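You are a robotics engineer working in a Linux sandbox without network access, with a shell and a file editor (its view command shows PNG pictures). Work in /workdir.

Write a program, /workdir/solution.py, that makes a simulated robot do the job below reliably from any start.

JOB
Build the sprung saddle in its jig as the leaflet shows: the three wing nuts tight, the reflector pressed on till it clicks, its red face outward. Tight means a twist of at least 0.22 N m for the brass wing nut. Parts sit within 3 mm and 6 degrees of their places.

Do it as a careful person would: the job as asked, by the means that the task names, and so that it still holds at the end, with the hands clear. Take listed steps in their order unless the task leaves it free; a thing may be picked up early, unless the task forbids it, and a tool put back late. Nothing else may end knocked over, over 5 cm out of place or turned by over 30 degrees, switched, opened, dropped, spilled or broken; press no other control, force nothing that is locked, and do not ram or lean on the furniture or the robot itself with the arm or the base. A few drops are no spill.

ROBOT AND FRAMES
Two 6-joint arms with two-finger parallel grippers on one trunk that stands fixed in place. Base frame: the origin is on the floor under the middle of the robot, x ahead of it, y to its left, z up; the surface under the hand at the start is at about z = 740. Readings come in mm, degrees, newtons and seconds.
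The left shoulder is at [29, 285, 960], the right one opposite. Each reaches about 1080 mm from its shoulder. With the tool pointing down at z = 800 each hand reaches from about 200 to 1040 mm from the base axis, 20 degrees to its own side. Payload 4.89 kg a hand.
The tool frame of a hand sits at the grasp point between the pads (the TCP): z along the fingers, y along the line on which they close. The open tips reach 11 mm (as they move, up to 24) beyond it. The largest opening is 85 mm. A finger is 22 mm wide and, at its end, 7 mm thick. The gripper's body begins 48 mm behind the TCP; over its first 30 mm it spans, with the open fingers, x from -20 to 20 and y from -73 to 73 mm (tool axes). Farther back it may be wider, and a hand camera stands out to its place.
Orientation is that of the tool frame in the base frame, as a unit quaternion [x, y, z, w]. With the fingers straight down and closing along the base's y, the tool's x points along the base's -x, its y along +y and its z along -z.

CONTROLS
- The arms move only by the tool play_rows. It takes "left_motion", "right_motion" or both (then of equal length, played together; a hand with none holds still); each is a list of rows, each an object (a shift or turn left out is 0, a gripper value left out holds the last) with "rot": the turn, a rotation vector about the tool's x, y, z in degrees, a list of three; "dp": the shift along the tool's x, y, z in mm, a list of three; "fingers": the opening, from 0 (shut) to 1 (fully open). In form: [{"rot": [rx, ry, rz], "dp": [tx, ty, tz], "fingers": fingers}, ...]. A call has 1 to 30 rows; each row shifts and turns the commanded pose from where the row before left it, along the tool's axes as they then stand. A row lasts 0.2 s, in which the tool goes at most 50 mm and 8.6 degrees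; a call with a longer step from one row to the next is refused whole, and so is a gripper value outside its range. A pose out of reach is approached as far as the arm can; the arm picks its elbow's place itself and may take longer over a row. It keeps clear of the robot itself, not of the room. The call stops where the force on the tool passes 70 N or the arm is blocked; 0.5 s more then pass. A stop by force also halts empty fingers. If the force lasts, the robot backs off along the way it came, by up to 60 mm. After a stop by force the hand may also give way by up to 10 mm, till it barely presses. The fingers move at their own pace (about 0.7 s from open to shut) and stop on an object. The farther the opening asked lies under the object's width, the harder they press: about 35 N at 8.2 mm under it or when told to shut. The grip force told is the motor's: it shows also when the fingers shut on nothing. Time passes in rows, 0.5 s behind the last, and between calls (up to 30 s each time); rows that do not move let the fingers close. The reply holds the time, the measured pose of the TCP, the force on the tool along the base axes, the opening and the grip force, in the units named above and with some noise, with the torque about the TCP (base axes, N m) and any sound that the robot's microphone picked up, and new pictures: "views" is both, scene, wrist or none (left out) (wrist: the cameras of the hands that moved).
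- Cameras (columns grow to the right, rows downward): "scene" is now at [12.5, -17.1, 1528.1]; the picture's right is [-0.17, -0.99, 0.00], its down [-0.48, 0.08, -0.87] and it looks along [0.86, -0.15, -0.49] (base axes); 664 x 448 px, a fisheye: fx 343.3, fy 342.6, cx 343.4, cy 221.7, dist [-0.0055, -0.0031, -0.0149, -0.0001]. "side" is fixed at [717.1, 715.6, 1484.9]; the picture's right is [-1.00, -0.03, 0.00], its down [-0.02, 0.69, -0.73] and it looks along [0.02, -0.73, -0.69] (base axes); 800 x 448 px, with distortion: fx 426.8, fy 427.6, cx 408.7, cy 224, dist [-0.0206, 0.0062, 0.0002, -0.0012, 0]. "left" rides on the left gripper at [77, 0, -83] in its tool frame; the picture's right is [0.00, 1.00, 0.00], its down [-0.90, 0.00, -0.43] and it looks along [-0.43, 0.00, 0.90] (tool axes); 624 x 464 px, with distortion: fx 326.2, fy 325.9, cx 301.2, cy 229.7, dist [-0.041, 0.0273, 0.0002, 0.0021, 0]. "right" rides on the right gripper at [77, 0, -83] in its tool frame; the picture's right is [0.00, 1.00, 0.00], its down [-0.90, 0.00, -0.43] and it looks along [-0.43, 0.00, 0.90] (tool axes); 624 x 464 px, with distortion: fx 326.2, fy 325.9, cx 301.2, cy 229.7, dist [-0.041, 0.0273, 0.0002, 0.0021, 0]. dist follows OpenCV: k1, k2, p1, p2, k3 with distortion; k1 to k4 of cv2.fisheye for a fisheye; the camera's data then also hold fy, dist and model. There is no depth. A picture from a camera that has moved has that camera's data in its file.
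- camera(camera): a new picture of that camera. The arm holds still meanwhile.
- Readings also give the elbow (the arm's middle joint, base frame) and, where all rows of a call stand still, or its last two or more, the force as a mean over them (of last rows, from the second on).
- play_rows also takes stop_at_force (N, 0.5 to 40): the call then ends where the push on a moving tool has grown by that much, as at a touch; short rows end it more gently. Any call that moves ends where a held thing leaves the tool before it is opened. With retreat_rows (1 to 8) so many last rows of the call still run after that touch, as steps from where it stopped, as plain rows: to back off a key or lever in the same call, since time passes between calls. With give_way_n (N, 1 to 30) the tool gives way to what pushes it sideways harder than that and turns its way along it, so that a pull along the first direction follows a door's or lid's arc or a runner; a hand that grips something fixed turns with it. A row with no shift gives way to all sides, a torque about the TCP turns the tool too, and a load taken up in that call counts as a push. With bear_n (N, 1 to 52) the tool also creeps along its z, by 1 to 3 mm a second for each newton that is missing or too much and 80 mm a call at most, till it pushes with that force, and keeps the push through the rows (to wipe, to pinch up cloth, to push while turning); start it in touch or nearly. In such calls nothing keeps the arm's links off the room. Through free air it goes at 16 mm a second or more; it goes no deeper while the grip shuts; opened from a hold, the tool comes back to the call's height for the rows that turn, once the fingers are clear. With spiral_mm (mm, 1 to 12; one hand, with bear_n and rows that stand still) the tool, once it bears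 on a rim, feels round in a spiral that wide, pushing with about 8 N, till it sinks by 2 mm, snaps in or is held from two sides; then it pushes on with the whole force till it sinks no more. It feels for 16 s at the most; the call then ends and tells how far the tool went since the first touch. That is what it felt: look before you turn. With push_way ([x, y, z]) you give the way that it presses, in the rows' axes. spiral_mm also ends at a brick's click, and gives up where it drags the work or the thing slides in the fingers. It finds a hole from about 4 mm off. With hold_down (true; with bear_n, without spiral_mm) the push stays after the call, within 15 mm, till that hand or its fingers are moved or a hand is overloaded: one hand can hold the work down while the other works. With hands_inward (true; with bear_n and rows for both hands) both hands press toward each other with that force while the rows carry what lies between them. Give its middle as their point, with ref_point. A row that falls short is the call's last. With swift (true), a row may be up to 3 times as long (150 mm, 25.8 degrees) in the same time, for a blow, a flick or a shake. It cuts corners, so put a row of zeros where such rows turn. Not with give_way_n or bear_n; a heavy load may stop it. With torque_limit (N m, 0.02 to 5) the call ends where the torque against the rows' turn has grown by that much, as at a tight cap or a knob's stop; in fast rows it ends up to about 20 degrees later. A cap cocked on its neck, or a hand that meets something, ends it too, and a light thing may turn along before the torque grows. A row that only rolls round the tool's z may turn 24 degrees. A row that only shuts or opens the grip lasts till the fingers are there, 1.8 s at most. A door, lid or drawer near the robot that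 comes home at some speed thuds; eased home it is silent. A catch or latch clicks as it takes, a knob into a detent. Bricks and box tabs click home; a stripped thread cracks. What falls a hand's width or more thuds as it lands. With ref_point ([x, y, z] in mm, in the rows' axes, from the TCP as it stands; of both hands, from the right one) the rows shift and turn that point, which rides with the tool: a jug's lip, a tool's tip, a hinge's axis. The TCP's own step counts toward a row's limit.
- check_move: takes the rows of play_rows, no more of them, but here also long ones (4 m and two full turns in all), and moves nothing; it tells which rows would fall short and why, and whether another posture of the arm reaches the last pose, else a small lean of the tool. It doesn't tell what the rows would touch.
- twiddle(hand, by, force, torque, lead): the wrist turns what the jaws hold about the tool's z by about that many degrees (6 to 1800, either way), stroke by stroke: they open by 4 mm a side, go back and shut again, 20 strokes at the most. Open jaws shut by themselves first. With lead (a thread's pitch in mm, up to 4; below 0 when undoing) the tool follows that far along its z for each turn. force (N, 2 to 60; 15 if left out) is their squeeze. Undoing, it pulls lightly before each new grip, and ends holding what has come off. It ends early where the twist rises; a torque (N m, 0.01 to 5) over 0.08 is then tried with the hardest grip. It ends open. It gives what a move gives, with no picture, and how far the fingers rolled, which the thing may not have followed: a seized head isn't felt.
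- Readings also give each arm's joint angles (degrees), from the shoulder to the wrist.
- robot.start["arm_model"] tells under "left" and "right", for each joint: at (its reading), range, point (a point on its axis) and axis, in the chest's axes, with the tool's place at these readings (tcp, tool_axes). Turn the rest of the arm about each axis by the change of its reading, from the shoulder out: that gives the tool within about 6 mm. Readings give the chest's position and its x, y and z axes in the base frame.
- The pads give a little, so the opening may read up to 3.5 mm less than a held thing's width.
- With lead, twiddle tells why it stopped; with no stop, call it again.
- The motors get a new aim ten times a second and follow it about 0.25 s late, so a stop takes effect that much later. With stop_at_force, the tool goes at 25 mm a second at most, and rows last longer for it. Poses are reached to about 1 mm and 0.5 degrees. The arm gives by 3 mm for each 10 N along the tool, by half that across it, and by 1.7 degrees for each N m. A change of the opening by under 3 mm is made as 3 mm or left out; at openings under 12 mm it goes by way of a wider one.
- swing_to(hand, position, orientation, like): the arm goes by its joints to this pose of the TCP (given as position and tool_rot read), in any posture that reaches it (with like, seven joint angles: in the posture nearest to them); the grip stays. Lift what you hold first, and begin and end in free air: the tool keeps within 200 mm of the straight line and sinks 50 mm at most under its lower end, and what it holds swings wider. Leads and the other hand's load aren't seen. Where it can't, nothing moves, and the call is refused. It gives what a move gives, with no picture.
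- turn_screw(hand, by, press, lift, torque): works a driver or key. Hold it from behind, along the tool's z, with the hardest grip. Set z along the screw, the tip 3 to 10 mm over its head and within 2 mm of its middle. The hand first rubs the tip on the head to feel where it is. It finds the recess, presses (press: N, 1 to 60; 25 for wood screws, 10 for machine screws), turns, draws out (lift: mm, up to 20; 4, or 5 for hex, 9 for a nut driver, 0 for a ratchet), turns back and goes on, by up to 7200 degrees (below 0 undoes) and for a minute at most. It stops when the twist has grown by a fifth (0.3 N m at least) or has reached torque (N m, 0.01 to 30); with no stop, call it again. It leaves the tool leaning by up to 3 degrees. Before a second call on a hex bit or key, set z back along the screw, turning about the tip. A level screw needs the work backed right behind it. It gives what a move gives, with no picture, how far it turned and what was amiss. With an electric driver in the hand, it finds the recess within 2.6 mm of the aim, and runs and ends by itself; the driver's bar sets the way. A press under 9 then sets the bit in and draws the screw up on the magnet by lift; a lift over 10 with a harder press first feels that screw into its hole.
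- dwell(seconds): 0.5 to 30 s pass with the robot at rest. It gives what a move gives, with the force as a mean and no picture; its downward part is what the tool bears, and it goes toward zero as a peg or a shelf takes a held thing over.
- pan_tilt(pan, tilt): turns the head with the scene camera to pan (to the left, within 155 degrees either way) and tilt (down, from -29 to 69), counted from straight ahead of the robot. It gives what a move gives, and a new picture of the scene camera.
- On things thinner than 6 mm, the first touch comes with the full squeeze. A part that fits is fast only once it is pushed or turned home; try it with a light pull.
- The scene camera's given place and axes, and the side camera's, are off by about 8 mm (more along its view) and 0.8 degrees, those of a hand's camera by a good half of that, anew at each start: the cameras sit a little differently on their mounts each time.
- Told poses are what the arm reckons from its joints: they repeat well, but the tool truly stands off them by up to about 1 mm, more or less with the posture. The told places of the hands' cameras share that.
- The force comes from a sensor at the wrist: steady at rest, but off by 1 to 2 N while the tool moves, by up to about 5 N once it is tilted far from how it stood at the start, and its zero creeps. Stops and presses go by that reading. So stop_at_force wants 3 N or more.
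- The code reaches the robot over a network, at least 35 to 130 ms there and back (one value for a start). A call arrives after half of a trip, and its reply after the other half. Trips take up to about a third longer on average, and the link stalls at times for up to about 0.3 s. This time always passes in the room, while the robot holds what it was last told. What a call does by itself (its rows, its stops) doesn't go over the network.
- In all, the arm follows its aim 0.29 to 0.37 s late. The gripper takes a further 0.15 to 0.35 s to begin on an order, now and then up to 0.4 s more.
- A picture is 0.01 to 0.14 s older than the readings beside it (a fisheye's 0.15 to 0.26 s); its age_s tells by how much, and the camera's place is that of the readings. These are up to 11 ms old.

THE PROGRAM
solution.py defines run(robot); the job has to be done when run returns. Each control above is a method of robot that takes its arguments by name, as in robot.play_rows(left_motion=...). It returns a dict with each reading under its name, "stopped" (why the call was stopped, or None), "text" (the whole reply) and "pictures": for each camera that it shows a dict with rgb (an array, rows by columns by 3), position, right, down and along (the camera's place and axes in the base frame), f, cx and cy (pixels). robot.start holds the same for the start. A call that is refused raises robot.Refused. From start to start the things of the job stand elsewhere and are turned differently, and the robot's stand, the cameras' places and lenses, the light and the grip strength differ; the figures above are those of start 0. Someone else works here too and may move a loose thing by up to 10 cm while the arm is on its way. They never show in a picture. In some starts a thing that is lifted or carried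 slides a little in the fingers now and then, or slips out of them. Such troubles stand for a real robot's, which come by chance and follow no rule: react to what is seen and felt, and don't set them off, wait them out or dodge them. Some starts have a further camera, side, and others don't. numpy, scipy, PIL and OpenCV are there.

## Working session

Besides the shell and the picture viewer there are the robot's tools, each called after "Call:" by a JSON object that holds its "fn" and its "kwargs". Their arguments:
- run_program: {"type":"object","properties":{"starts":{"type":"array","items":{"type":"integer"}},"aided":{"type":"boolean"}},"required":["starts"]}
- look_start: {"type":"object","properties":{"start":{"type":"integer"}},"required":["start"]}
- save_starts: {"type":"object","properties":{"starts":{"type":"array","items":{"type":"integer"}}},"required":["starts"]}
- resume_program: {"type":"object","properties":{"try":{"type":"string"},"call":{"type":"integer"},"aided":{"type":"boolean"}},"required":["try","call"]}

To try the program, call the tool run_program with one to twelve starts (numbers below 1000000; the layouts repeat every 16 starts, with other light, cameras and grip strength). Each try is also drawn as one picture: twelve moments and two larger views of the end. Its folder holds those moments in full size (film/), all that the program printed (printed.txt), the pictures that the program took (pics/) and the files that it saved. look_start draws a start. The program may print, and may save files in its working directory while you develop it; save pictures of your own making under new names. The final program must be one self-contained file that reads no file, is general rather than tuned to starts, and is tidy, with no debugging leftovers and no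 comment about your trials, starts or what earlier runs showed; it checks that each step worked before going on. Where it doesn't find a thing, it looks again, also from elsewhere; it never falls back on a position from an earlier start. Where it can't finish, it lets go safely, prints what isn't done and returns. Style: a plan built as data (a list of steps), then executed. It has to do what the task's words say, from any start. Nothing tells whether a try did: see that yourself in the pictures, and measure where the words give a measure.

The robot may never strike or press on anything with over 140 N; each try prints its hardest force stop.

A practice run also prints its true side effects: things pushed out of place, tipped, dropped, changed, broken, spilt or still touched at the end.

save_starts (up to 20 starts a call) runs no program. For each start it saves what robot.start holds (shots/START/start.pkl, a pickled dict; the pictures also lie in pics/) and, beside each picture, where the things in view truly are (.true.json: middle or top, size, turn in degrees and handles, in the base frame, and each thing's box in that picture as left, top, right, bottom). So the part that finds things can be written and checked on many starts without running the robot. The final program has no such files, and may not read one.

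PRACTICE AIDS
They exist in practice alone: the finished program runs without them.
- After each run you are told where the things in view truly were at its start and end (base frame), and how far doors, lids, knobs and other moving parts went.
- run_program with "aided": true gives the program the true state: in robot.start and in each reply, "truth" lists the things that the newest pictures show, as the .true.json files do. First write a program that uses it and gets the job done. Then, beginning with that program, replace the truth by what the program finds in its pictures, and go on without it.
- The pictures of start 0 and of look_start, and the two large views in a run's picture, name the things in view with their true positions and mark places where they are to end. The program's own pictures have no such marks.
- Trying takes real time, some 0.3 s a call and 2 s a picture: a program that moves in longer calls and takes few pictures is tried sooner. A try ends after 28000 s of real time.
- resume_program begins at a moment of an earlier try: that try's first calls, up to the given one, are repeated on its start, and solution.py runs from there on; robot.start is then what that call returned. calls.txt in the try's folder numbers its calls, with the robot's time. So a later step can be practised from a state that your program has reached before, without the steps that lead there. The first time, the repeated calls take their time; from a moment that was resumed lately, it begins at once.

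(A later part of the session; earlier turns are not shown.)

```bash
cd /workdir; cat dev/src/55_plans.py dev/src/58_steps.py
```

```text
# ---------------------------------------------------------------- room for the hand

def box_points(xs, ys, zs, spacing):
    points = lattice(*(np.linspace(a, b, int(np.ceil((b - a) / spacing)) + 1) for a, b in (xs, ys, zs)))
    return points[np.any((points == points.min(0)) | (points == points.max(0)), 1)]


@lru_cache(None)
def hand_points(opening):
    """Points on the fingers, and on the rest of the hand."""
    tip, y = tip_reach(opening), opening / 2
    finger = np.r_[box_points((-11, 11), (y, y + 7), (tip - 38, tip), 3.8),
                   box_points((-7.5, 7.5), (y + 7, y + 13), (tip - 42, tip - 7), 5)]
    half = np.r_[box_points((-14, 14), (y, y + 30), (-55, tip - 43), 10), box_points((-20, 20), (0, 73), (-80, -48), 10),
                 box_points((-14, 14), (y + 30, y + 31 + (42.5 - y) / 2), (-55, tip - 58), 10)]
    back = np.r_[box_points((36, 95), (-22, 22), (-125, -80), 10), box_points((-57, -42), (-16, 16), (-120, -82), 11),
                 box_points((-38, 38), (-38, 38), (-190, -82), 13)]
    return np.r_[finger, finger * [1, -1, 1]], np.r_[half, half * [1, -1, 1], back]


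class Relief:
    """How high all things stand, widened by several margins."""

    def __init__(self, bench, without=None):
        heights = bench.fixtures.copy()
        for solid, pose in bench.solids(without):
            stamp(heights, solid, pose)
        self.tight, self.loose, self.roomy = (cv2.dilate(heights, disc(radius)) for radius in (1, 3, 7))
        self.wide = cv2.dilate(heights, np.ones((55, 55)))

    @staticmethod
    def sunk(heights, pose, points):
        points = carry(pose, points)
        return (heights[cells(points)] - points[:, 2]).max()

    def rise(self, arm, pose, opening):
        """How far the hand has to be raised from this pose to touch nothing."""
        tips, body = hand_points(round(opening))
        return max(self.sunk(self.tight, pose, tips) + 1.5, self.sunk(self.loose, pose, body) + 4,
                   self.sunk(self.wide, UPRIGHT, arm.joints(pose)) + 62)

    def spare(self, arm, pose, width, room):
        """How far above this pose the hand has to stay to hold a thing and to let it go."""
        return max(0, self.rise(arm, pose, width), self.rise(arm, pose, width + room))

    def crowding(self, pose, opening):
        """What it costs that the hand comes near to things."""
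        tips, body = hand_points(round(opening))
        return sum(np.clip(self.sunk(heights, pose, points) + gap, 0, 6)
                   for heights, points, gap in ((self.loose, tips, 0), (self.roomy, body, 10)))

    def route(self, arm, goal, opening):
        """Poses that lead up, across just over all that stands in the way, and down to the goal."""
        points = np.concatenate([p for width in (arm.width, opening) for p in hand_points(round(width))])
        if arm.load:
            points = np.r_[points, carry(arm.load.held, arm.load.thing.solid.points)]
        way = arm.between(arm.aim, goal, np.linspace(0, 1, 12 + int(apart(arm.aim[:3, 3], goal[:3, 3]) / 15)))
        rises = [max(self.sunk(self.roomy, pose, points) + 14, self.sunk(self.wide, UPRIGHT, arm.joints(pose)) + 75)
                 for pose in way]
        if max(rises) <= 0:
            return [goal]
        top, legs = max(pose[2, 3] + rise for pose, rise in zip(way, rises)), []
        for end in (arm.aim, goal):
            high = raised(end, max(0, top - end[2, 3]))
            near = arm.drawn_in(high)
            legs.append([] if top <= end[2, 3] else [high] if near is high else [raised(end, min(50, top - end[2, 3])), near])
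        return legs[0] + legs[1][::-1] + [goal]


# ---------------------------------------------------------------- grips, and where they lead

# How a part can be gripped: the turns of the closing line about the part's z; the width there; the heights of what
# the pads bear on; the heights to aim at; up to what lean of the hand the part can be fitted from this grip; the
# opening to ask for (rubber is only pinched); and how far sideways the pads' contacts lie and spread.
Grip = namedtuple("Grip", "spins width band anchors most_lean asked skew breadth", defaults=(42, 0, 0, 0))
ALL_ROUND = range(0, 360, 15)
GRIPS = {
    "buffer": [Grip(ALL_ROUND, 23.9, (1, 9), (5,), asked=19.0)],
    "seat": [Grip(ALL_ROUND, 40.0, (1, 8), (4.5,), asked=34.0)],
    "spacer": [Grip(ALL_ROUND, 17.8, (0, 54), (42, 27))],
    "spring": [Grip(ALL_ROUND, 33.4, (0, 47), (33, 24), 37)],
    "cup": [Grip(ALL_ROUND, 37.9, (4.4, 11.2), (8,))],
    "frame": [Grip(ALL_ROUND, 29.0, (4, 34), (20,))],
    "nut": [Grip((0, 180), 18.8, (1, 12), (10,), 22), Grip((90, 270), 38.0, (11, 21), (16,), -1, breadth=1.5),
            Grip((70, 110, 250, 290), 37.0, (11, 21), (16,), -1, skew=6.3, breadth=1.5)],
    "post": [Grip(ALL_ROUND, 21.9, (0, 104), (88, 52))],
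    "collar": [Grip(ALL_ROUND, 33.9, (1, 13), (7,))],
    "reflector": [Grip((90, 270), 16.0, (3, 28), (20, 15), 32, breadth=8), Grip((0, 180), 43.0, (1, 29), (15,), -1, breadth=5)],
}
TOPPLES = {"seat": 75, "cup": 60, "buffer": 45, "collar": 45, "nut": 35, "spring": 10}  # lands upright from this tilt
HOVER, DETOUR, FIRST_TWIST = 55.0, 40.0, 110.0

Pick = namedtuple("Pick", "cost arm grip hand opening")
Put = namedtuple("Put", "cost hand spare spin")
Move = namedtuple("Move", "cost pick load put")


class Load:
    """A thing in a hand; held is its pose in the tool frame."""

    def __init__(self, thing, grip, held):
        self.thing, self.grip, self.held = thing, grip, held

    def is_held(self, arm):
        return abs(arm.width - self.grip.width) < 5 and arm.squeeze > 1


def plain_pose(thing):
    """Of the poses in which the thing looks the same, the most upright; a round one gets a level y axis."""
    pose = thing.pose
    if thing.kind in ENDS_ALIKE and pose[2, 2] < 0:
        pose = pose @ about(thing.solid.middle, UPSIDE_DOWN)
    if thing.kind in ROUND:
        pose = pose @ turn(Z, heading(pose[2, :2]) if abs(pose[2, 2]) < 0.997 else -heading(pose[:3, 0]))
    return pose


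def bearing_length(grip, place):
    """How much of what the pads can bear on they cover, in mm; place is the grip's frame in the tool frame."""
    contacts = lattice((-grip.skew, grip.skew), (-grip.breadth, 0, grip.breadth), np.arange(*grip.band) + 0.5)
    contacts = carry(place, np.c_[contacts[:, 0] + contacts[:, 1], 0 * contacts[:, 0], contacts[:, 2]])
    depth = tip_reach(grip.width) - contacts[:, 2]
    covered = np.clip(np.min([11.5 - np.abs(contacts[:, 0]), depth + 0.5, 37 - depth], 0) / 3, 0, 1)
    return covered.reshape(2, -1).sum(1).min() / 3


def picks(arms, thing, around, beside):
    """Yields ways to grip the thing, each after the least that it and all later ones can cost."""
    options = []
    poses, upright = [thing.pose], thing.pose[2, 2] > 0.5
    if thing.kind in ENDS_ALIKE and not upright:
        poses.append(thing.pose @ about(thing.solid.middle, UPSIDE_DOWN))
    leans = [*range(-180, 180, 10), *(-25, -15, -5, 5, 15, 25) * (thing.kind == "nut")]
    for pose, grip in product(poses, GRIPS[thing.kind]):
        for spin, lean in product(grip.spins, leans):
            frame = pose @ turn(Z, spin)
            hand = frame @ shift(z=grip.anchors[0]) @ turn(Y, -lean) @ DOWN @ shift(z=8 - tip_reach(grip.width))
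            if hand[2, 2] < -0.5 and abs(hand[2, 1]) < 0.45:
                tilt = 0.3 * lean_of(hand) + 30 * abs(hand[2, 1])
                options += [(tilt + arm.strain(hand) + arm.strain(raised(hand, HOVER)) + 0.01 * angle(hand[:3, 0], arm.aim[:3, 0]),
                             arm, grip, pose, frame, hand) for arm in arms]
    for least, arm, grip, pose, frame, plain in sorted(options, key=lambda option: option[0]):
        if least == np.inf:
            return
        up, best = unit(Z - plain[2, 1] * plain[:3, 1]), None
        for anchor, side, gap in product(grip.anchors, (0, 4, -4, 8, -8), (18, 10)):
            cost = least + 0.4 * abs(side) + 0.5 * (18 - gap) + 3 * (anchor != grip.anchors[0])
            hand = shift(*frame[:3, 2] * (anchor - grip.anchors[0])) @ plain @ shift(x=side)
            if best and cost >= best.cost or thing.kind == "nut" and grip.most_lean > 0 and abs(side) > 4:
                continue
            rise = max(0, around.rise(arm, hand, grip.width + gap), beside.rise(arm, hand, grip.width))
            hand = shift(*up * rise / up[2]) @ hand
            bearing = bearing_length(grip, inverse(hand) @ frame)
            if bearing > 2.5 and beside.rise(arm, hand, grip.width + gap) < 0.5:
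                cost += 60 / min(bearing, 12) - 5 + beside.crowding(hand, grip.width + gap)
                cost += 0.2 * apart(carry(hand, tip_reach(grip.width) * Z - 8 * Z), thing.middle) * (thing.kind != "frame")
                if not best or cost < best.cost:
                    best = Pick(cost, arm, grip, hand, grip.width + gap)
        if best:
            yield least, best, Load(thing, grip, inverse(best.hand) @ pose)


def viewing_pose(hand):
    """From a pose over the stud, one from which the camera sees the stud past the part."""
    back = np.clip(25 + np.degrees(np.arcsin(hand[2, 0])), 0, 40)
    return shift(*-back * unit(hand[:2, 0]), 25) @ hand


def fitting(arm, load, step, shell, relief):
    """The best way for this hand to bring its load to the step's place, if there is one."""
    goal, back, best = shell @ step.place, inverse(load.held), None
    lean = lean_of(goal @ back)
    if lean > load.grip.most_lean:
        return None
    depth = step.entry - step.place[2, 3]
    for spin in ALL_ROUND if step.kind in ROUND or step.kind == "nut" else [0]:
        hand = goal @ turn(Z, spin) @ back
        poses = [hand, raised(hand, depth + 4), viewing_pose(raised(hand, max(depth, STUD_TOP - step.place[2, 3])))]
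        if step.kind == "nut":
            poses = poses[1:] + [raised(goal @ turn(Z, spin - share * FIRST_TWIST) @ back, depth) for share in (0.5, 1)]
            if arm.posture(poses[-1])[1] < arm.posture(hand)[1]:
                continue
        cost = 0.3 * lean + sum(map(arm.strain, poses))
        if cost < (best.cost if best else np.inf):
            spare = relief.spare(arm, hand, load.grip.width, 10)
            cost += 0.1 * spare + relief.crowding(raised(hand, spare), load.grip.width + 10)
            if spare <= step.fall and (not best or cost < best.cost):
                best = Put(cost, hand, spare, spin)
    return best


def free_spot(bench, relief, solid):
    """A bare place on the table that both hands reach well."""
    room = cv2.distanceTransform(np.uint8((relief.tight < bench.table + 3) & bench.zone), cv2.DIST_L2, 5).ravel() * CELL
    worth = np.minimum(room, solid.radius + 70) - 0.15 * np.linalg.norm(MAP - (620, bench.shell[1, 3] / 2), axis=1)
    return np.r_[MAP[worth.argmax()], bench.table]


def setting(arm, load, bench, relief, spot):
    """The best way for this hand to set its load down on the spot, upright if it can."""
    thing, best = load.thing, None
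    for lean in sorted(range(-60, 61, 5), key=abs):
        attitude = hand_pose((0, 0, 0), 0, lean)
        tilt = angle((attitude @ load.held)[:3, 2], Z)
        least = 0.3 * (abs(lean) + tilt) + (tilt > TOPPLES.get(thing.kind, 0) + 3) * (60 + 2 * abs(wrap(tilt, 90)))
        if best and least >= best.cost:
            continue
        attitude = shift(*spot - carry(attitude @ load.held, thing.solid.middle)) @ attitude
        attitude = shift(*bench.rested(thing.solid, attitude @ load.held)[0]) @ attitude
        for yaw in ALL_ROUND:
            hand = about(spot, turn(Z, yaw)) @ attitude
            cost = least + arm.strain(hand) + arm.strain(raised(hand, HOVER))
            if cost < (best.cost if best else np.inf):
                spare = max(0, relief.spare(arm, hand, load.grip.width, 14) - 1)
                cost += 3 * spare + 80 * (spare > 4) + relief.crowding(raised(hand, spare), load.grip.width + 14)
                if not best or cost < best.cost:
                    best = Put(cost, hand, spare, yaw)
    return best


def plan_move(arms, bench, thing, step):
    """How to grip the thing and put it on the step's place; with no put, it first goes to a free spot."""
    thing.pose = plain_pose(thing)
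    around, beside = Relief(bench), Relief(bench, thing)
    spot, detour = free_spot(bench, beside, thing.solid), DETOUR * (1 + thing.moves)
    best = Move(np.inf, None, None, None)
    for least, pick, load in picks(arms, thing, around, beside):
        if least >= best.cost:
            break
        put = pick.cost < best.cost and fitting(pick.arm, load, step, bench.shell, beside)
        if put and pick.cost + put.cost < best.cost:
            best = Move(pick.cost + put.cost, pick, load, put)
        put = pick.cost + detour < best.cost and setting(pick.arm, load, bench, beside, spot)
        if put and pick.cost + put.cost + detour < best.cost:
            best = Move(pick.cost + put.cost + detour, pick, load, None)
    return best


# ---------------------------------------------------------------- the plan

# place: where the part ends, in the shell's frame; entry: the height at which its foot meets what guides it;
# fall: how far it may slide down by itself; host: what it has to be lined up with; finish: how it is made fast.
Step = namedtuple("Step", "name kind place entry fall host finish")


def on_stud(kind, stud, height, entry=STUD_TOP, fall=35, finish="release"):
    return Step(f"{kind} on the {stud} stud", kind, shift(*STUDS[stud], height), entry, fall, "shell", finish)


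REAR = ("rear right", "rear left")
PLAN = [
    on_stud("buffer", "nose", SHELL_FLOOR),
    *[on_stud("seat", stud, SHELL_FLOOR) for stud in REAR],
    on_stud("spacer", "nose", 13.0),
    *[on_stud("spring", stud, 11.6, entry=16.2, fall=0) for stud in REAR],
    *[on_stud("cup", stud, 54.7, fall=15) for stud in REAR],
    Step("frame on the studs", "frame", shift(z=67.0), STUD_TOP, 5, "shell", "release"),
    *[on_stud("buffer", stud, 70.0, fall=10) for stud in STUDS],
    *[on_stud("nut", stud, 80.0, fall=8, finish="screw") for stud in STUDS],
    Step("post in the socket", "post", shift(z=70.0), 101.0, 10, "frame", "release"),
    Step("collar on the socket", "collar", shift(z=101.0), 174.8, 35, "post", "release"),
    Step("reflector on the tab", "reflector", shift(TAB_X, 0, 70.4), 67.0 + TAB_TOP, 0, "frame", "click"),
]
```

```bash
cd /workdir; cat dev/src/60_work.py
```

```text
# ---------------------------------------------------------------- doing the steps

TABLE, ATTEMPTS = 740.0, 6
PITCH, TIGHT, WING_ROOM, STROKE_END, PRESS = 1.25, 0.5, 52.0, 15.0, 36.0
HOST_SLACK = {"frame": (1.5, 1.5, 0.5, 0.1, 0.1, 1), "post": (1.5, 1.5, 0.5, 1, 1, 0.1)}
PECKS = [(0, 0), (0, 0), (1.6, 0), (-1.6, 0), (0, 1.6), (0, -1.6), (3.2, 0), (-3.2, 0)]


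def gaze(point, yaw, distance=70.0, lean=10.0):
    """A hand pose whose camera sees the point aslant, ahead of the fingers."""
    return hand_pose(point, yaw, lean) @ shift(distance / 3, 0, -distance)


def stance(arm, point, ahead):
    """The most upright pose in which the arm has the point on its tool's axis, so far ahead of the TCP."""
    poses = [hand_pose(point, heading(point - arm.base), lean) @ shift(z=-ahead) for lean in range(31)]
    return next((pose for pose in poses if arm.strain(raised(pose, 25)) < np.inf), poses[-1])


def slot_evidence(pose, views):
    """By how much the reflector's foot is darker at the slot than beside it, above zero for a slot."""
    inside, beside = (carry(pose, lattice([-0.7, 0, 0.7], ys, [0])) for ys in (range(-5, 6), (-17, -15, -13, 13, 15, 17)))
    views = [view for view in views if angle(view.eye - pose[:3, 3], -pose[:3, 2]) < 68 and view.shows(beside).all()]
    shades = [[sample(view.rgb, view.project(points)).mean() + 5 for points in (beside, inside)] for view in views]
    return sum(np.log(plain / slot) - 0.15 for plain, slot in shades)


class Fitter:
    def __init__(self, robot):
        self.arms = [Arm(robot, name) for name in ("left", "right")]
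        self.bench, self.busy, self.lost = None, self.arms[0], None

    # ---- moving about

    def rest(self, arm):
        pose = hand_pose((440, 540 * arm.side, 1000))
        if apart(arm.aim[:3, 3], pose[:3, 3]) > 10:
            arm.go(*Relief(self.bench).route(arm, pose, arm.width) if self.bench else [pose])

    def travel(self, arm, goal, opening=None, look=False):
        """Brings a hand to a pose over all that is in the way, with the other one at rest."""
        if arm is not self.busy:
            self.rest(self.busy)
            self.busy = arm
        way = Relief(self.bench).route(arm, goal, opening or arm.width) if self.bench else [goal]
        return arm.go(*way, opening=opening, look=look)

    def view_from(self, arm, pose, opening=WIDEST):
        """A view from this pose, or from the nearest one that is clear and within reach."""
        pose, relief = arm.drawn_in(pose), self.bench and Relief(self.bench)
        while relief and relief.rise(arm, pose, opening) > -15:
            pose = arm.drawn_in(raised(pose, 5))
        return self.travel(arm, pose, opening, look=True)

    # ---- finding things

    def calibrate(self, arm):
        """Finds the shell and where the arm's camera truly sits; returns the shell's pose and the views."""
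        views = []
        for x in (590, 700, 500):
            views += [self.view_from(arm, hand_pose((x, arm.side * y, 1000)), opening)
                      for y, opening in ((450, 85), (290, 30), (130, 55))]
            shell = find_mount(arm, views) > 0.2 and find_shell(views, TABLE)
            if isinstance(shell, np.ndarray):
                break
        else:
            raise Trouble("the saddle's shell is not in sight")
        close = [self.view_from(arm, hand_pose(shell[:3, 3] + (x, arm.side * y, 170), yaw), opening)
                 for x, y, yaw, opening in ((-90, 90, 0, 85), (20, 60, 0, 30), (-20, 20, 60, 55), (-20, -20, -60, 85))]
        shell = fit(SHELL, shell, close, (5, 5, 5, 0.2, 0.2, 2), (6, 4, 3, 2))[0]
        trim_mount(arm, views + close, shell)
        return fit(SHELL, shell, close, (3, 3, 3, 0.05, 0.05, 1))[0], views + close

    def sweep(self, arm, spots, yaw=0):
        return [self.view_from(arm, hand_pose((x, arm.side * y, 970), yaw * arm.side)) for x, y in spots]

    def survey(self):
        """Finds the jig and the parts, with both hands' cameras brought to agree."""
        views, shells = [], []
        self.rest(self.arms[1])
        for arm in self.arms:
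            shell, own = self.calibrate(arm)
            own += self.sweep(arm, ((850, 190), (850, 430), (720, 430)))
            shells.append(shell)
            arm.offset = (shells[0] - shell)[:3, 3]
            for view in own:
                view.hand = shift(*arm.offset) @ view.hand
            arm.pose, arm.aim = (shift(*arm.offset) @ pose for pose in (arm.pose, arm.aim))
            views += own
        self.bench = Bench(shells[0], views)
        self.bench.search(views, KIT)

    def take_stock(self):
        """Looks for the parts that are missing: first round where one was lost, then all over the bench."""
        if self.lost is not None and self.bench.missing():
            spot, self.lost = np.r_[self.lost[:2], self.bench.table], None
            views = [self.view_from(self.busy, gaze(spot + (x, y, 0), yaw, 170, 0))
                     for x, y, yaw in ((-50, 50, -20), (-50, -50, 20), (60, 0, 0))]
            self.bench.search(views, self.bench.missing())
        for yaw, lag in ((0, 0), (25, 50)):
            for arm in sorted(self.arms, key=lambda arm: arm is not self.busy):
                if self.bench.missing():
                    spots = np.array([(560, 420), (560, 110), (720, 260), (850, 110), (850, 420)]) - lag
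                    self.bench.search(self.sweep(arm, spots, yaw), self.bench.missing())

    def inspect(self, pick, thing):
        """Looks closely at a thing on the way to it and betters its pose; tells whether it is still there."""
        arm, bench, hover = pick.arm, self.bench, self.hover(pick, thing)
        side = np.copysign(70, (arm.aim - hover)[:3, 3] @ hover[:3, 1])
        views = [self.view_from(arm, pose, pick.opening) for pose in (raised(hover @ shift(y=side), 20), hover)]
        cover = bench.solids(thing)
        seen = max(bench.judge(Thing(thing.kind, thing.pose), views, cover, (3, 3, 1, 4, 4, 8)),
                   bench.identify(thing.kind, thing.spot, views, cover), key=lambda seen: seen.gain)
        if not seen.likely and seen.share < 0.38:
            bench.things.remove(thing)
            self.lost = thing.middle
            return False
        if bench.settle(seen, 120 / seen.solid.radius):
            bench.judge(seen, views, cover, (2, 2, 0.1, 0.1, 0.1, 4))
        thing.pose = seen.pose
        if thing.kind == "reflector":
            self.find_slot(arm, thing, views)
        return True

    def find_slot(self, arm, thing, views):
        """A reflector looks the same upside down but for the slot in its foot."""
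        poses = [thing.pose, thing.pose @ about(thing.solid.middle, turn(X, 180))]
        for pose in poses if abs(thing.pose[2, 2]) < 0.7 else []:
            gazes = [gaze(pose[:3, 3], heading(pose[:3, 2]) + off) for off in (0, 20, -20, 40, -40)]
            gazes = [pose for pose in gazes if arm.strain(pose) < np.inf]
            views += [self.view_from(arm, pose) for pose in gazes[:1]]
        thing.pose = max(poses, key=lambda pose: slot_evidence(fit(thing.solid, pose, views, (1, 1, 1, 1, 1, 1))[0], views))

    def refit_shell(self, views, cover=()):
        cover = [*cover, *self.bench.assembly()[1:]]
        self.bench.shell = fit(SHELL, self.bench.shell, views, (2, 2, 0.4, 0.05, 0.05, 0.5), cover=cover)[0]

    def sight(self, arm, step):
        """The pose of the step's part if it is seen on its place or stuck above it, else None."""
        solid, views, yaw = SOLIDS[step.kind], [], np.clip(hand_yaw(arm.aim), -30, 30)
        rises = np.arange(-1, step.entry - step.place[2, 3] + 2, 0.5)
        for off in (0, -np.copysign(50, yaw)):
            views.append(self.view_from(arm, gaze(carry(self.bench.shell @ step.place, solid.middle), yaw + off)))
            self.refit_shell(views, [(solid, self.bench.shell @ step.place)])
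            goal, cover, tries = self.bench.shell @ step.place, self.bench.assembly(), []
            for spin in range(0, 180, 10) if step.kind == "nut" else [0]:
                pose = goal @ turn(Z, spin)
                votes = sum(view.echo(*view.contour(solid, pose, 150, cover)[:2], np.outer(rises, Z)) for view in views)
                votes = votes * (1 - 0.01 * np.minimum(rises, 15))
                tries.append((votes.max(), raised(pose, rises[votes.argmax()])))
            pose, share = fit(solid, max(tries, key=lambda t: t[0])[1], views, (0.6, 0.6, 2, 1, 1, 5), cover=cover)
            if share > 0.3:
                return pose
        return None

    # ---- taking and leaving parts

    @staticmethod
    def hover(pick, thing):
        top = carry(thing.pose, thing.solid.points)[:, 2].max()
        return raised(pick.hand, max(HOVER, top + 50 - pick.hand[2, 3]))

    def choose(self, step):
        """The best move with a part for this step; one that sticks on the step's place comes first."""
        self.take_stock()
        things = [thing for thing in self.bench.things if thing.kind == step.kind]
        things = [thing for thing in things if apart(thing.spot, (self.bench.shell @ step.place)[:3, 3]) < 12] or things
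        moves = [move for move in (plan_move(self.arms, self.bench, thing, step) for thing in things) if move.pick]
        if not moves:
            raise Trouble(f"no {step.kind} is {'within reach' if things else 'in sight'}")
        return min(moves, key=lambda move: move.cost)

    def fetch(self, step):
        """Takes a part in a grip that leads to the step's place, by way of the table if need be."""
        for _ in range(8):
            move = self.choose(step)
            arm, thing = move.pick.arm, move.load.thing
            if self.inspect(move.pick, thing):
                move = plan_move([arm], self.bench, thing, step)
                if move.pick:
                    self.grip(move.pick, move.load)
                    if move.put:
                        return move
                    self.set_down(arm)
        raise Trouble(f"no grip on a {step.kind} was found")

    def grip(self, pick, load):
        arm, thing = pick.arm, load.thing
        self.travel(arm, self.hover(pick, thing), pick.opening)
        if arm.feel(pick.hand, 5, 5) > 3:
            raise Trouble(f"the fingers met something beside the {thing.kind}")
        arm.set_fingers(pick.grip.asked)
        if not load.is_held(arm):
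            raise Trouble(f"the fingers did not close on the {thing.kind}")
        load.held = shift(*inverse(arm.pose)[:3] @ pick.hand[:, 3] * (1, 0, 1)) @ load.held
        self.bench.things.remove(thing)
        arm.load = load

    def refit_load(self, arm, view):
        """Finds how the load sits in the fingers, in which it may have slid and turned, and rubber is squashed."""
        load, solid, cover = arm.load, arm.load.thing.solid, self.bench.solids()
        hand = view.hand @ np.diag([1, arm.width / load.grip.width if load.grip.asked else 1, 1, 1])

        def tried(held, slack):
            def place(x):
                return nudge(x, carry(held, solid.middle)) @ held
            x, share = adjust([(view, solid, lambda x: hand @ place(x))], slack, (7, 5, 3, 2, 1.5, 1.5), cover)
            return share, place(x)
        best = tried(load.held, (2, 1, 0.6, 0.5, 2, 2))
        if best[0] < 0.4:
            slides, tries = np.outer(np.arange(-12, 13), unit(view.hand[2, :3] * (1, 0, 1))), []
            for swing in range(-24, 25, 4):
                held = about(tip_reach(arm.width) * Z - 8 * Z, turn(Y, swing)) @ load.held
                votes = view.echo(*view.contour(solid, hand @ held, 150)[:2], slides @ view.hand[:3, :3].T)
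                tries.append((votes.max(), shift(*slides[votes.argmax()]) @ held))
            other = tried(max(tries, key=lambda t: t[0])[1], (2, 1, 2, 0.5, 3, 2))
            best = other if other[0] > best[0] + 0.08 else best
        load.held = best[1]

    def let_go(self, arm, room=10):
        load, arm.load = arm.load, None
        arm.set_fingers(max(arm.width, load.grip.width if load else 0) + room)
        arm.go(raised(arm.aim, 30))

    def set_down(self, arm):
        """Leaves the load on a free spot of the table, upright if it can."""
        load, bench, relief = arm.load, self.bench, Relief(self.bench)
        thing, spot = load.thing, free_spot(bench, relief, load.thing.solid)
        for look in (True, False):
            put = setting(arm, load, bench, relief, spot)
            if not put:
                raise Trouble(f"there is no way to set the {thing.kind} down")
            view = self.travel(arm, raised(put.hand, 35), look=look)
            if look:
                self.refit_load(arm, view)
        arm.feel(raised(put.hand, put.spare or -5), 3, 3)
        thing.pose, thing.moves = arm.pose @ load.held, thing.moves + 1
        bench.settle(thing, TOPPLES.get(thing.kind, 0) + 5)
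        bench.things.append(thing)
        self.let_go(arm, 14)

    # ---- fitting parts

    def line_up(self, arm, step, view):
        """Where the load has to go, as this view shows the shell and the part that takes it."""
        cover = [(arm.load.thing.solid, view.hand @ arm.load.held)]
        self.refit_shell([view], cover)
        if step.host == "shell":
            return self.bench.shell @ step.place
        place = dict(self.bench.built)[step.host]
        cover += [(solid, pose) for solid, pose in self.bench.assembly() if solid is not SOLIDS[step.host]]
        host = fit(SOLIDS[step.host], self.bench.shell @ place, [view], HOST_SLACK[step.host], (8, 6, 4, 3, 2, 1.5), cover)[0]
        return host @ inverse(place) @ step.place

    def insert(self, move, step):
        """Brings the load over its place, lowers it by sight and touch, and lets it go there."""
        arm, load, relief, goal = move.pick.arm, move.load, Relief(self.bench), self.bench.shell @ step.place
        entry, top = (height - step.place[2, 3] for height in (step.entry, max(step.entry, STUD_TOP)))

        def hand(height):
            return goal @ shift(z=height) @ turn(Z, move.put.spin) @ inverse(load.held)
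        for peck in PECKS:
            view = self.travel(arm, viewing_pose(hand(top)), look=True)
            self.refit_load(arm, view)
            goal = shift(*view.hand[:2, :2] @ peck) @ self.line_up(arm, step, view)
            spare, (stretch, roll) = relief.spare(arm, hand(0), load.grip.width, 10), arm.posture(hand(top + 6))
            if spare > step.fall + 8 or stretch > STRETCH + 5 or abs(roll) > ROLL + 5:
                raise Trouble(f"the {step.kind} sits askew in the fingers")
            arm.go(hand(top + 6))
            heights = [np.inf]
            while len(heights) < 3 or heights[-1] < heights[-2] - 0.7:
                arm.feel(hand(spare or -4), 4, 4)
                heights.append((inverse(goal) @ arm.pose @ load.held)[2, 3])
                if heights[-1] < min(spare + 10, entry - 2.5):
                    break
            if heights[-1] < entry + 1.5 and self.catch_thread(arm) if step.finish == "screw" else heights[-1] < entry - 2.5:
                return self.let_go(arm)
            if heights[-1] > entry - 1:
                load.held = shift(*np.clip(entry - heights[-1], -6, 6) * arm.pose[2, :3]) @ load.held
            if arm.feel(hand(top + 6), 10, 5) > 3:
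                raise Trouble(f"the {step.kind} is caught")
        raise Trouble(f"the {step.kind} does not go on")

    @staticmethod
    def catch_thread(arm):
        """Gives the nut its first turn under a light push; tells whether it then stands a light pull."""
        held, count = arm.load.held, 14
        arm.play([row(held @ turn(Z, -FIRST_TWIST / count) @ inverse(held))] * count, bear_n=4, push_way=(-held[:3, 2]).tolist())
        low = arm.pose
        arm.feel(raised(low, 6), 7, 1.5)
        caught = arm.pose[2, 3] < low[2, 3] + 3
        if caught:
            arm.go(low)
        return caught

    def screw(self, arm, step, pose):
        """Runs the nut down in half turns and tightens it."""
        x, y, seat = (self.bench.shell @ step.place)[:3, 3]

        def hand(foot, roll):
            upright = stance(arm, np.array([x, y, max(foot, seat + 0.8) + 6]), tip_reach(19) - 3)
            return upright @ turn(Z, roll - arm.posture(upright)[1])
        foot = pose[2, 3]
        roll = wrap(heading(hand(foot, 0)[:3, :3].T @ pose[:3, 0]) - STROKE_END + 90, 180) + STROKE_END - 90
        self.travel(arm, raised(hand(foot, roll), 25), WING_ROOM)
        if arm.feel(hand(foot, roll), 5, 5) > 3:
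            raise Trouble("the fingers met something beside the nut")
        idle = arm.torque[2]
        arm.set_fingers(0)
        for _ in range(30):
            if not 16 < arm.width < 40:
                raise Trouble("the fingers did not close on the nut")
            if arm.play(rolls(STROKE_END - roll, 21, PITCH), torque_limit=0.15):
                for _ in range(14):
                    arm.play(rolls(8, 5) + [STILL] * 2, torque_limit=1.5)
                    if arm.torque[2] - idle > TIGHT:
                        return self.let_go(arm, 32)
            reached = arm.posture(arm.aim)[1]
            foot -= PITCH * (reached - roll) / 360
            roll = reached - 180 * ((reached + ROLL + 2) // 180)
            arm.play([fingers(WING_ROOM)] + arm.rows([hand(foot, reached)], 48) + rolls(roll - reached, 23) + [STILL, fingers(0)])
        raise Trouble("the nut does not get tight")

    def click(self, arm, step, pose):
        """Presses the reflector home with the shut fingers."""
        hand = stance(arm, carry(pose, SOLIDS["reflector"].high[2] * Z), tip_reach(0))
        self.travel(arm, raised(hand, 20), 0.01)
        if not 2 < arm.feel(raised(hand, -6), 4, 3) < 10:
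            raise Trouble("the fingers did not meet the reflector's top")
        idle = arm.force[2] - 2
        while not any("snap" in each.heard for each in self.arms):
            if arm.force[2] - idle > PRESS or arm.aim[2, 3] < hand[2, 3] - 25:
                raise Trouble("the reflector does not click")
            arm.play(arm.rows([raised(arm.aim, -2)], 48) + [STILL] * 2)
        arm.go(raised(hand, 30))

    def secure(self, step):
        """Looks whether the step's part is on its place and makes it fast; tells whether it is home."""
        goal = self.bench.shell @ step.place
        arm = self.busy if step.finish == "release" else min(self.arms, key=lambda arm: (
            round(lean_of(stance(arm, goal[:3, 3] + 6 * Z, 22)) / 3), arm is not self.busy))
        pose = self.sight(arm, step)
        if pose is not None and (step.finish == "screw" or step.finish == "click" and pose[2, 3] < goal[2, 3] + 8):
            getattr(self, step.finish)(arm, step, pose)
            pose = self.sight(arm, step)
        if pose is not None and pose[2, 3] > goal[2, 3] + 3:
            if step.finish == "screw":
                raise Trouble("the nut is not all the way down")
            self.bench.things.append(Thing(step.kind, pose))
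            return False
        return pose is not None

    def recover(self, trouble):
        """Leaves what the busy hand holds in a safe place and brings the hand clear."""
        print("Trouble:", trouble)
        arm = self.busy
        try:
            if arm.load and arm.load.is_held(arm) and not arm.feel(raised(arm.pose, 25), 8, 4):
                return self.set_down(arm)
        except Trouble as further:
            print("Trouble:", further)
        self.lost = arm.pose[:3, 3]
        self.let_go(arm, 20)

    def perform(self, step):
        """Carries out a step, over again where it fails, till its part is seen to be home."""
        actions = [lambda: self.insert(self.fetch(step), step), lambda: self.secure(step)]
        action = 0
        for _ in range(2 * ATTEMPTS):
            try:
                if actions[action]():
                    return self.bench.built.append((step.kind, step.place))
                action = 1 - action
            except Trouble as trouble:
                self.recover(trouble)
                action = 1
        raise Trouble(f"{ATTEMPTS} attempts failed")


def run(robot):
    fitter, to_do = Fitter(robot), list(PLAN)
    try:
        fitter.survey()
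        while to_do:
            fitter.perform(to_do[0])
            print("Done:", to_do.pop(0).name)
    except Trouble as trouble:
        print(f"Stopped ({trouble}). Not done:", "; ".join(step.name for step in to_do))
    fitter.rest(fitter.busy)
```

```bash
cd /workdir; cat dev/tail.py dev/mk.py dev/ed.py dev/lib.py dev/dry.py dev/det.py
```

```text
# ---- development only
import pickle, sys, zlib, base64, traceback, time as _time
np.set_printoptions(precision=2, suppress=True, linewidth=200)
_LOG, _SNAP, _TR, _NOW = [], [], [], {"t": 0, "n": 0, "truth": None}
cv2.setNumThreads(1)
_TRF = open("trace.txt", "w", buffering=1)
def _t(*a): _TRF.write(f"{_NOW['t']:6.1f} c{_NOW['n']:<4d}" + " ".join(str(round(x, 2)) if isinstance(x, float) else str(x) for x in a) + "\n")
def _dump():
    for l in _LOG:
        a = l.pop("a", None)
        if a: l["mount"] = a.mount; l["pose"] = shift(*a.offset - l.pop("offset")) @ l["pose"]
    pickle.dump(dict(views=_LOG, snaps=_SNAP), open("log.pkl", "wb"))
import resource
_T0 = _time.time()
def _use(): return "cpu %.0f real %.0f mem %.0f" % (_time.process_time(), _time.time() - _T0, resource.getrusage(0).ru_maxrss / 1e3)
def _wrap(owner, name, before=None, after=None):
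    get = (lambda: owner[name]) if isinstance(owner, dict) else (lambda: getattr(owner, name))
    f = get()
    def g(*a, **k):
        if before: before(*a, **k)
        r = f(*a, **k)
        if after: after(r, *a, **k)
        return r
    if isinstance(owner, dict): owner[name] = g
    else: setattr(owner, name, staticmethod(g) if isinstance(owner.__dict__[name], staticmethod) else g)
def _read(r, a, reply):
    if reply["time_s"] != _NOW["t"]: _NOW["n"] += 1
    _NOW["t"] = reply["time_s"]
    if reply.get("pictures"): _NOW["truth"] = reply.get("truth")
    if _time.time() - _T0 > 3300 or len(_LOG) > 190: raise SystemError("development limit")
    if reply.get("heard"): _t("   HEARD", reply["heard"])
    if reply["stopped"] and "grew" not in reply["stopped"] and "as much as was asked" not in reply["stopped"]: _t("   STOP", reply["stopped"][:130])
_wrap(Arm, "read", after=_read)
def _view(r, v, arm, pic):
    st = [f.name for f in traceback.extract_stack() if hasattr(Fitter, f.name) and f.name not in ("travel", "view_from", "__init__")]
    v.k = len(_LOG); b = _NOW.get("F") and _NOW["F"].bench
    _LOG.append(dict(tag=st[-1], arm=arm.name, pic={k: x for k, x in pic.items() if k != "rgb"}, a=arm, offset=arm.offset, pose=v.hand, width=v.width, t=_NOW["t"], truth=_NOW["truth"],
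                     load=arm.load and (arm.load.thing.kind, arm.load.held), shell=b and b.shell, built=b and len(b.built),
                     things=b and [(t.kind, t.pose) for t in b.things]))
_wrap(View, "__init__", after=_view)
def _adj(r, sights, *a, **k):
    st = [f.name for f in traceback.extract_stack()]
    who = [n for n in st if hasattr(Fitter, n) or n in ("identify", "search", "find_shell")][-1]
    if who not in ("identify", "search", "find_shell", "__init__"): _t("     fit", who, "v%d" % sights[-1][0].k, r[0], float(r[1]))
_wrap(globals(), "adjust", after=_adj)
def _d(t): return f"{t.kind} {t.middle.round(1)} tilt {angle(t.pose[:3,2],Z):.0f}"
def _mv(m): return "none" if not m.pick else f"{m.pick.arm.name} {_d(m.load.thing)} cost {m.cost:.0f} direct {bool(m.put)} lean {lean_of(m.pick.hand):.0f} yaw {hand_yaw(m.pick.hand):.0f} open {m.pick.opening:.0f}"
def _tru(kind, p):
    T = _NOW["truth"]; T = T.get("things", T) if isinstance(T, dict) else T
    c = [np.array(t["centre"]) for t in T or [] if kind in t["name"] and "centre" in t]
    return (p - min(c, key=lambda q: np.linalg.norm(q - p))).round(1) if c else ""
_wrap(Fitter, "choose", after=lambda r, *a: _t("  choose", _mv(r)))
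_wrap(Fitter, "inspect", after=lambda r, s, p, t: _t("  inspect", r, _d(t), _tru(t.kind, t.middle)))
_wrap(Fitter, "grip", before=lambda s, p, l: _t("  grip", _mv(Move(p.cost, p, l, None))), after=lambda r, s, p, l: _t("   gripped", p.arm.width, p.arm.squeeze, p.arm.force, (p.arm.pose - p.hand)[:3, 3]))
_wrap(Fitter, "refit_load", after=lambda r, s, a, v: _t("   held", a.width, a.squeeze, _tru(a.load.thing.kind, carry(v.hand @ a.load.held, a.load.thing.solid.middle))))
_wrap(Fitter, "sight", after=lambda r, s, a, st: _t("  sight", None if r is None else (r - s.bench.shell @ st.place)[:3, 3]))
_wrap(Fitter, "set_down", before=lambda s, a: _t("  set_down"))
_wrap(Fitter, "recover", before=lambda s, tr: _t("  TROUBLE", tr))
_wrap(Fitter, "take_stock", before=lambda s: s.bench.missing() and _t("  MISSING", dict(s.bench.missing())))
_wrap(Bench, "search", after=lambda r, b, v, w: _t("  search", dict(w), "left", dict(b.missing()), "" if len(w) > 3 else [_d(t) + " %.2f" % t.share for t in b.things[-2:]]))
_wrap(Arm, "feel", after=lambda r, a, g, *x: _t("    feel short", float(r), "F", a.force, "w", a.width, "lean %.0f" % lean_of(g), "at", a.pose[:3, 3].round(1)))
_wrap(Arm, "play", after=lambda r, a, rows, **o: ("torque_limit" in o or "bear_n" in o) and _t("    twist", r, a.pose[:3, 3].round(1), "F", a.force, "M", a.torque, "w", a.width, "j", a.reply[a.name + "_joint angles"][6]))
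_wrap(globals(), "slot_evidence", after=lambda r, p, v: _t("    slot", float(r), p[:3, 2]))
def _snap(s, step):
    b = s.bench; _t("==", step.name, _use())
    _SNAP.append(dict(n=_NOW["n"], t=_NOW["t"], arms=[(a.mount, a.offset, a.aim) for a in s.arms], busy=s.arms.index(s.busy), shell=b.shell, jig=b.jig,
                      clutter=zlib.compress(np.uint16(b.clutter).tobytes()), built=len(b.built), things=[(t.kind, t.pose, t.moves) for t in b.things]))
    _dump()
_wrap(Fitter, "perform", before=_snap)
_wrap(Fitter, "__init__", after=lambda r, s, robot: _NOW.update(F=s))
def _bench(S):
    G = globals(); keep = G["fit"], G["from_above"]
    G["fit"], G["from_above"] = (lambda *a: (S["jig"],)), (lambda *a: np.zeros((*CELLS, 9)))
    b = Bench(S["shell"], []); G["fit"], G["from_above"] = keep
    b.clutter = np.frombuffer(zlib.decompress(S["clutter"]), np.uint16).reshape(CELLS).astype(float)
    b.zone &= b.clutter == 0; b.fixtures = np.maximum(b.fixtures, np.float32(b.table + b.clutter))
    b.built = [(s.kind, s.place) for s in PLAN[:S["built"]]]
    for k, p, m in S["things"]: b.things.append(Thing(k, p)); b.things[-1].moves = m
    return b
if _RESUME:
    _S = pickle.loads(base64.b64decode(_RESUME))
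    def _survey(s):
        s.bench = _bench(_S); s.busy = s.arms[_S["busy"]]; _NOW["n"] = _S["n"]
        for a, (m, o, aim) in zip(s.arms, _S["arms"]): a.mount, a.offset = m, o; a.read(a.reply); a.aim = aim
    Fitter.survey = _survey
_run, _print = run, print
def print(*a):
    if a[0] != "Done:": _print(f"{_NOW['t']:.0f}", *a)
def run(robot):
    global PLAN
    whole = PLAN
    if _RESUME:
        _mk = _bench(_S); globals()["_bench"] = lambda S: _mk
    PLAN = whole[_S["built"] if _RESUME else 0:_UPTO]
    try: _run(robot)
    except Exception: _print(traceback.format_exc()[-1200:]); _t(traceback.format_exc())
    finally:
        _dump()
        _print("end", _NOW["t"], "built", _NOW["F"].bench and len(_NOW["F"].bench.built), "pictures", len(_LOG), _use())
# mk.py [upto] [run step]: builds solution.py with the development tail
import sys,glob,pickle,base64
upto=int(sys.argv[1]) if len(sys.argv)>1 else 18;res=None
if len(sys.argv)>2:
    S=[s for s in pickle.load(open(glob.glob(f'/workdir/runs/{sys.argv[2]}*/log.pkl')[0],'rb'))['snaps'] if s['built']==int(sys.argv[3])][0]
    res=base64.b64encode(pickle.dumps(S)).decode();print('resume at call',S['n'],'t',S['t'])
src=''.join(open(f).read() for f in sorted(glob.glob('/workdir/dev/src/*.py')))
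open('/workdir/solution.py','w').write(src+f'\n_RESUME, _UPTO = {res!r}, {upto}\n'+open('/workdir/dev/tail.py').read())
import glob
def sub(a,b,f=None):
    fs=[x for x in sorted(glob.glob('/workdir/dev/src/*.py'))+['/workdir/dev/tail.py'] if a in open(x).read() and (not f or f in x)]
    assert len(fs)==1 and open(fs[0]).read().count(a)==1,(fs,a)
    s=open(fs[0]).read();open(fs[0],'w').write(s.replace(a,b))
import sys,glob,time;sys.path.insert(0,'/workdir/dev')
from data import *
for _f in sorted(glob.glob('/workdir/dev/src/*.py')): exec(compile(open(_f).read(),_f,'exec'))
class FA:
    def __init__(s,name): s.name=name;s.mount=NOMINAL_MOUNT;s.side=1 if name=='left' else -1
def camrot(p):
    C=np.c_[p['right'],p['down'],p['along']];U,_,V=np.linalg.svd(C);return U@V@NOMINAL_MOUNT[:3,:3].T
def views_of(L,arms=None):
    arms=arms or {n:FA(n) for n in('left','right')};out=[]
    for l in L:
        a=arms[l['arm']];a.pose=l['pose'].copy();a.width=l['width'];a.pose[:3,:3]=camrot(l['pic']);out.append(View(a,l['pic']))
    return out,arms
def overlay(v,items,box=None,g=0.7,size=300,pts=None):
    im=(255*(v.rgb/255)**g).astype(np.uint8)
    U=np.concatenate([v.project(v.contour(S,T,1000)[0]) for S,T in items]+([v.project(pts)] if pts is not None else []))
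    if box is None:
        if not len(U): return np.zeros((size,size,3),np.uint8)
        c=(U.min(0)+U.max(0))/2;h=(U.max(0)-U.min(0)).max()/2+10;s=size/(2*h);wh=(size,size)
    elif box=='all': c=np.array([312,312]);h=312;s=1;wh=(624,464)
    else: c=np.array(box[:2]);h=box[2];s=size/(2*h);wh=(size,size)
    A=np.array([[s,0,-s*(c[0]-h)],[0,s,-s*(c[1]-h)]],float)
    im=cv2.warpAffine(im,A,wh,flags=cv2.INTER_CUBIC)
    for u in U@A[:,:2].T+A[:,2]: cv2.circle(im,(int(u[0]*16),int(u[1]*16)),10,(0,255,0),-1,cv2.LINE_AA,4)
    return im
def mount6(m):
    return np.r_[m[:3,3]-NOMINAL_MOUNT[:3,3],rotvec(m@inverse(NOMINAL_MOUNT))]
def rect(v,o,u,w,ur,vr,s=4,g=0.7,grid=10):
    o,u,w=map(np.array,(o,u,w))
    U,W=np.meshgrid(np.arange(ur[0]*s,ur[1]*s)/s,np.arange(vr[1]*s,vr[0]*s,-1)/s)
    uv=v.project(o+U[...,None]*u+W[...,None]*w).astype(np.float32)
    im=cv2.remap(v.rgb,uv,None,cv2.INTER_CUBIC);im=(255*(im/255)**g).astype(np.uint8);ov=im.copy()
    if not grid: return im
    xs=range(int(np.ceil(ur[0]/grid))*grid,ur[1],grid);ys=range(int(np.ceil(vr[0]/grid))*grid,vr[1],grid)
    for a in xs: cv2.line(ov,(int((a-ur[0])*s),0),(int((a-ur[0])*s),im.shape[0]),(0,255,255),1)
    for a in ys: cv2.line(ov,(0,int((vr[1]-a)*s)),(im.shape[1],int((vr[1]-a)*s)),(0,255,255),1)
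    im=cv2.addWeighted(im,0.75,ov,0.25,0)
    for a in xs: cv2.putText(im,str(a),(int((a-ur[0])*s),10),0,0.35,(0,0,255))
    for a in ys: cv2.putText(im,str(a),(0,int((vr[1]-a)*s)),0,0.35,(0,0,255))
    return im
KIND={'rubber spring seat':'seat','coil spring':'spring','spring cup':'cup','cream rubber buffer':'buffer','brass nose spacer':'spacer','black saddle frame':'frame','seat post':'post','red post collar':'collar','brass wing nut':'nut'}
def load(n):
    V,A=views_of(survey(n));M=pickle.load(open('/workdir/dev/mounts.pkl','rb'))
    for a in A.values(): a.mount=M[n%16,a.name]
    return V,A
def tpose(t):
    S=SOLIDS[KIND[t['name']]];return shift(*t['centre'])@turn(Z,t['yaw'])@shift(*-S.middle)
def logviews(f,tags=None):
    out=[]
    for l in pickle.load(open(f,'rb')):
        if tags and l['tag'] not in tags: continue
        v=views_of([l])[0][0];v.arm.mount=l['mount'];v.l=l;out.append(v)
    return out
def fitdims(make,x0,groups,free=None,Rs=(5,3,2,1.5,1.5),prior=0.05,slack=(3,3,.3,.3,.3,3)):
    """groups: [views,pose]; make(**x)->Solid"""
    from scipy.spatial import cKDTree
    x=dict(x0);free=free or list(x0)
    for R in Rs:
        S=make(**x);E=S.edges;D=[];key=lambda E:np.c_[E[:,0],E[:,1]*3,E[:,2]*3,E[:,3]*3];tree=cKDTree(E[:,0])
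        for k in free:
            E2=make(**{**x,k:x[k]+0.02}).edges;d=(E2[cKDTree(key(E2)).query(key(E))[1],0]-E[:,0])/0.02;d[np.linalg.norm(d,axis=1)>4]=0;D.append(d)
        A=[];B=[];W=[];G=len(groups)
        for gi,g in enumerate(groups):
            T=g[1]
            for v in g[0]:
                P,Wy,o=v.contour(S,T,3000)
                if not len(P): continue
                i=tree.query(carry(inverse(T),P))[1];off,pull,w=v.match(P,Wy,R);J=np.zeros((len(P),6*G));J[:,6*gi:6*gi+6]=np.c_[pull,np.radians(np.cross(P-T[:3,3],pull))]
                A.append(np.c_[np.array([np.sum((d[i]@T[:3,:3].T)*pull,1) for d in D]).T,J]);B.append(off);W.append(w*(.4+.6*o))
        A,B,W=map(np.concatenate,(A,B,W));dx=np.zeros(A.shape[1]);pr=np.diag(np.r_[[prior]*len(free),np.tile(1/np.square(slack),G)])
        for _ in range(6):
            w=W/(1+((B-A@dx)/(R/3))**2);dx=np.linalg.solve(A.T@(A*w[:,None])+pr,A.T@(B*w))
        for k,d in zip(free,dx): x[k]+=d
        for gi,g in enumerate(groups): g[1]=nudge(dx[len(free)+6*gi:][:6],g[1][:3,3])@g[1]
    print({k:round(float(v),2) for k,v in x.items()},'med',np.median(np.abs(B[W>0.3])).round(2),(W>0.3).mean().round(2))
    return x
class Run:
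    def __init__(s,name):
        s.dir=glob.glob(f'/workdir/runs/{name}*')[0];s.L=pickle.load(open(s.dir+'/log.pkl','rb'));s.views=s.L['views']
        s.files=sorted((f for f in glob.glob(s.dir+'/pics/*.png') if ('left' in f or 'right' in f)),key=lambda f:int(f.split('/')[-1].split('_')[0]))[-len(s.views):]
    def __getitem__(s,k):
        l=s.views[k];a=FA(l['arm']);a.pose=l['pose'];a.width=l['width'];a.mount=l['mount'];assert l['arm'] in s.files[k]
        v=View(a,{**l['pic'],'rgb':cv2.imread(s.files[k])[...,::-1].copy()});v.l=l;v.k=k;return v
    def bench(s,k):
        import zlib
        S=s.L['snaps'][0];G=globals();keep=G['fit'],G['from_above']
        G['fit'],G['from_above']=(lambda *a:(S['jig'],)),(lambda *a:np.zeros((*CELLS,9)))
        l=s.views[k];b=Bench(l['shell'],[]);G['fit'],G['from_above']=keep
        b.clutter=np.frombuffer(zlib.decompress(S['clutter']),np.uint16).reshape(CELLS).astype(float)
        b.zone&=b.clutter==0;b.fixtures=np.maximum(b.fixtures,np.float32(b.table+b.clutter))
        b.built=[(x.kind,x.place) for x in PLAN[:l['built']]];b.things=[Thing(*t) for t in l['things']];return b
def held_fit(v,slack=(2,1,.6,.5,2,2)):
    k,held=v.l['load'];S=SOLIDS[k];pl=lambda x:nudge(x,carry(held,S.middle))@held
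    x,s=adjust([(v,S,lambda x:v.hand@pl(x))],slack,(7,5,3,2,1.5,1.5));return S,v.hand@pl(x),x,s
import os;os.environ['OPENBLAS_NUM_THREADS']='1'
exec(open('/workdir/dev/lib.py').read());cv2.setNumThreads(1)
BS=pickle.load(open('/workdir/dev/benches.pkl','rb'))
class R: pass
def dry(n,B,arms,verbose):
    print('==',n);t0=time.time();moves=0
    for step in PLAN:
        t=min((t for t in B.things if t.kind==step.kind),key=lambda t:apart(t.middle,(B.shell@step.place)[:3,3]))
        for k in range(4):
            t1=time.time();p=plan_move(arms,B,t,step)
            if p is None: print('  NO PLAN',step.name,t.middle.round(),'tilt',round(angle(t.pose[:3,2],Z)),t.pose[:3,0]);break
            pick,ld,direct=p;rel=Relief(B,t);moves+=1
            put=fitting(pick.arm,ld,step,B.shell,rel) if direct else setting(pick.arm,ld,B,rel,free_spots(B,rel,t.solid))
            if verbose or plan_move.cost>(40 if direct else 75): print(f"  {step.name:30s} {t.middle.round()} tilt {angle(t.pose[:3,2],Z):3.0f} {pick.arm.name:5s} pick {pick.cost:3.0f} lean {lean_of(pick.hand):2.0f} yaw {hand_yaw(pick.hand):4.0f} gap {pick.opening-pick.grip.width:.0f} | {'put' if direct else 'SET'} {put.cost:3.0f} lean {lean_of(put.hand):2.0f} yaw {hand_yaw(put.hand):4.0f} spare {put.spare:.0f} tilt {angle((put.hand@ld.held)[:3,2],Z):.0f} {time.time()-t1:.1f}s")
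            if direct: break
            t.pose=put.hand@ld.held;t.moves+=1
            if angle(t.pose[:3,2],Z)<TOPPLES.get(t.kind,0)+4:
                t.pose=about(t.middle,align(t.pose[:3,2],Z))@t.pose;t.pose=shift(*B.rested(t.solid,t.pose)[0])@t.pose
        B.things.remove(t);B.built.append((step.kind,step.place))
    print('  moves',moves,'time %.0f'%(time.time()-t0),flush=True)
if __name__=='__main__':
  for n in map(int,sys.argv[1:]):
    r=R();r.start=pickle.load(open(f'/workdir/shots/{n}/start.pkl','rb'));arms=[Arm(r,k) for k in('left','right')]
    B,T=BS[n];B.things=[Thing(*t) for t in T];dry(n,B,arms,len(sys.argv)==2)
import os;os.environ['OPENBLAS_NUM_THREADS']='1'
exec(open('/workdir/dev/lib.py').read());cv2.setNumThreads(1)
def desc(t):
    return f"{t.kind:9s} {t.middle.round()} tilt {angle(t.pose[:3,2],Z):3.0f} g {t.gain:5.0f} c {t.colour:5.2f} s {t.share:4.2f}"
def one(n,verbose=False):
    V,A=load(n);T=truth(n);t0=time.time()
    sh=find_shell(V,740.);t1=time.time();B=Bench(sh,V);t2=time.time();B.search(V,KIT);t3=time.time()
    print('==',n,sh[:3,3].round(1),(B.jig-sh)[:3,3],'times %.1f %.1f %.1f'%(t1-t0,t2-t1,t3-t2),len(B.things))
    used=set()
    for t in T:
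        k=KIND[t['name']];c=[x for x in B.things if x.kind==k];x=min(c,key=lambda x:apart(x.middle,t['centre'])) if c else None
        if x is None or apart(x.middle,t['centre'])>8: print('  MISSED',k,np.round(t['centre']))
        else:
            used.add(x);e=x.middle-t['centre']
            if verbose or np.abs(e).max()>2.5 or x.share<0.3 or 8<angle(x.pose[:3,2],Z)<172: print('  ',desc(x),e)
    for x in B.things:
        if x not in used: print('  +',desc(x))
    for x in sorted(B.found,key=lambda x:-x.gain):
        if x not in B.things and x.likely and not any(x.overlaps(*o) for o in B.solids()): print('   -',desc(x))
    sys.stdout.flush();return B,V
if __name__=='__main__':
    for n in map(int,sys.argv[1:]): B,V=one(n,len(sys.argv)==2)
```

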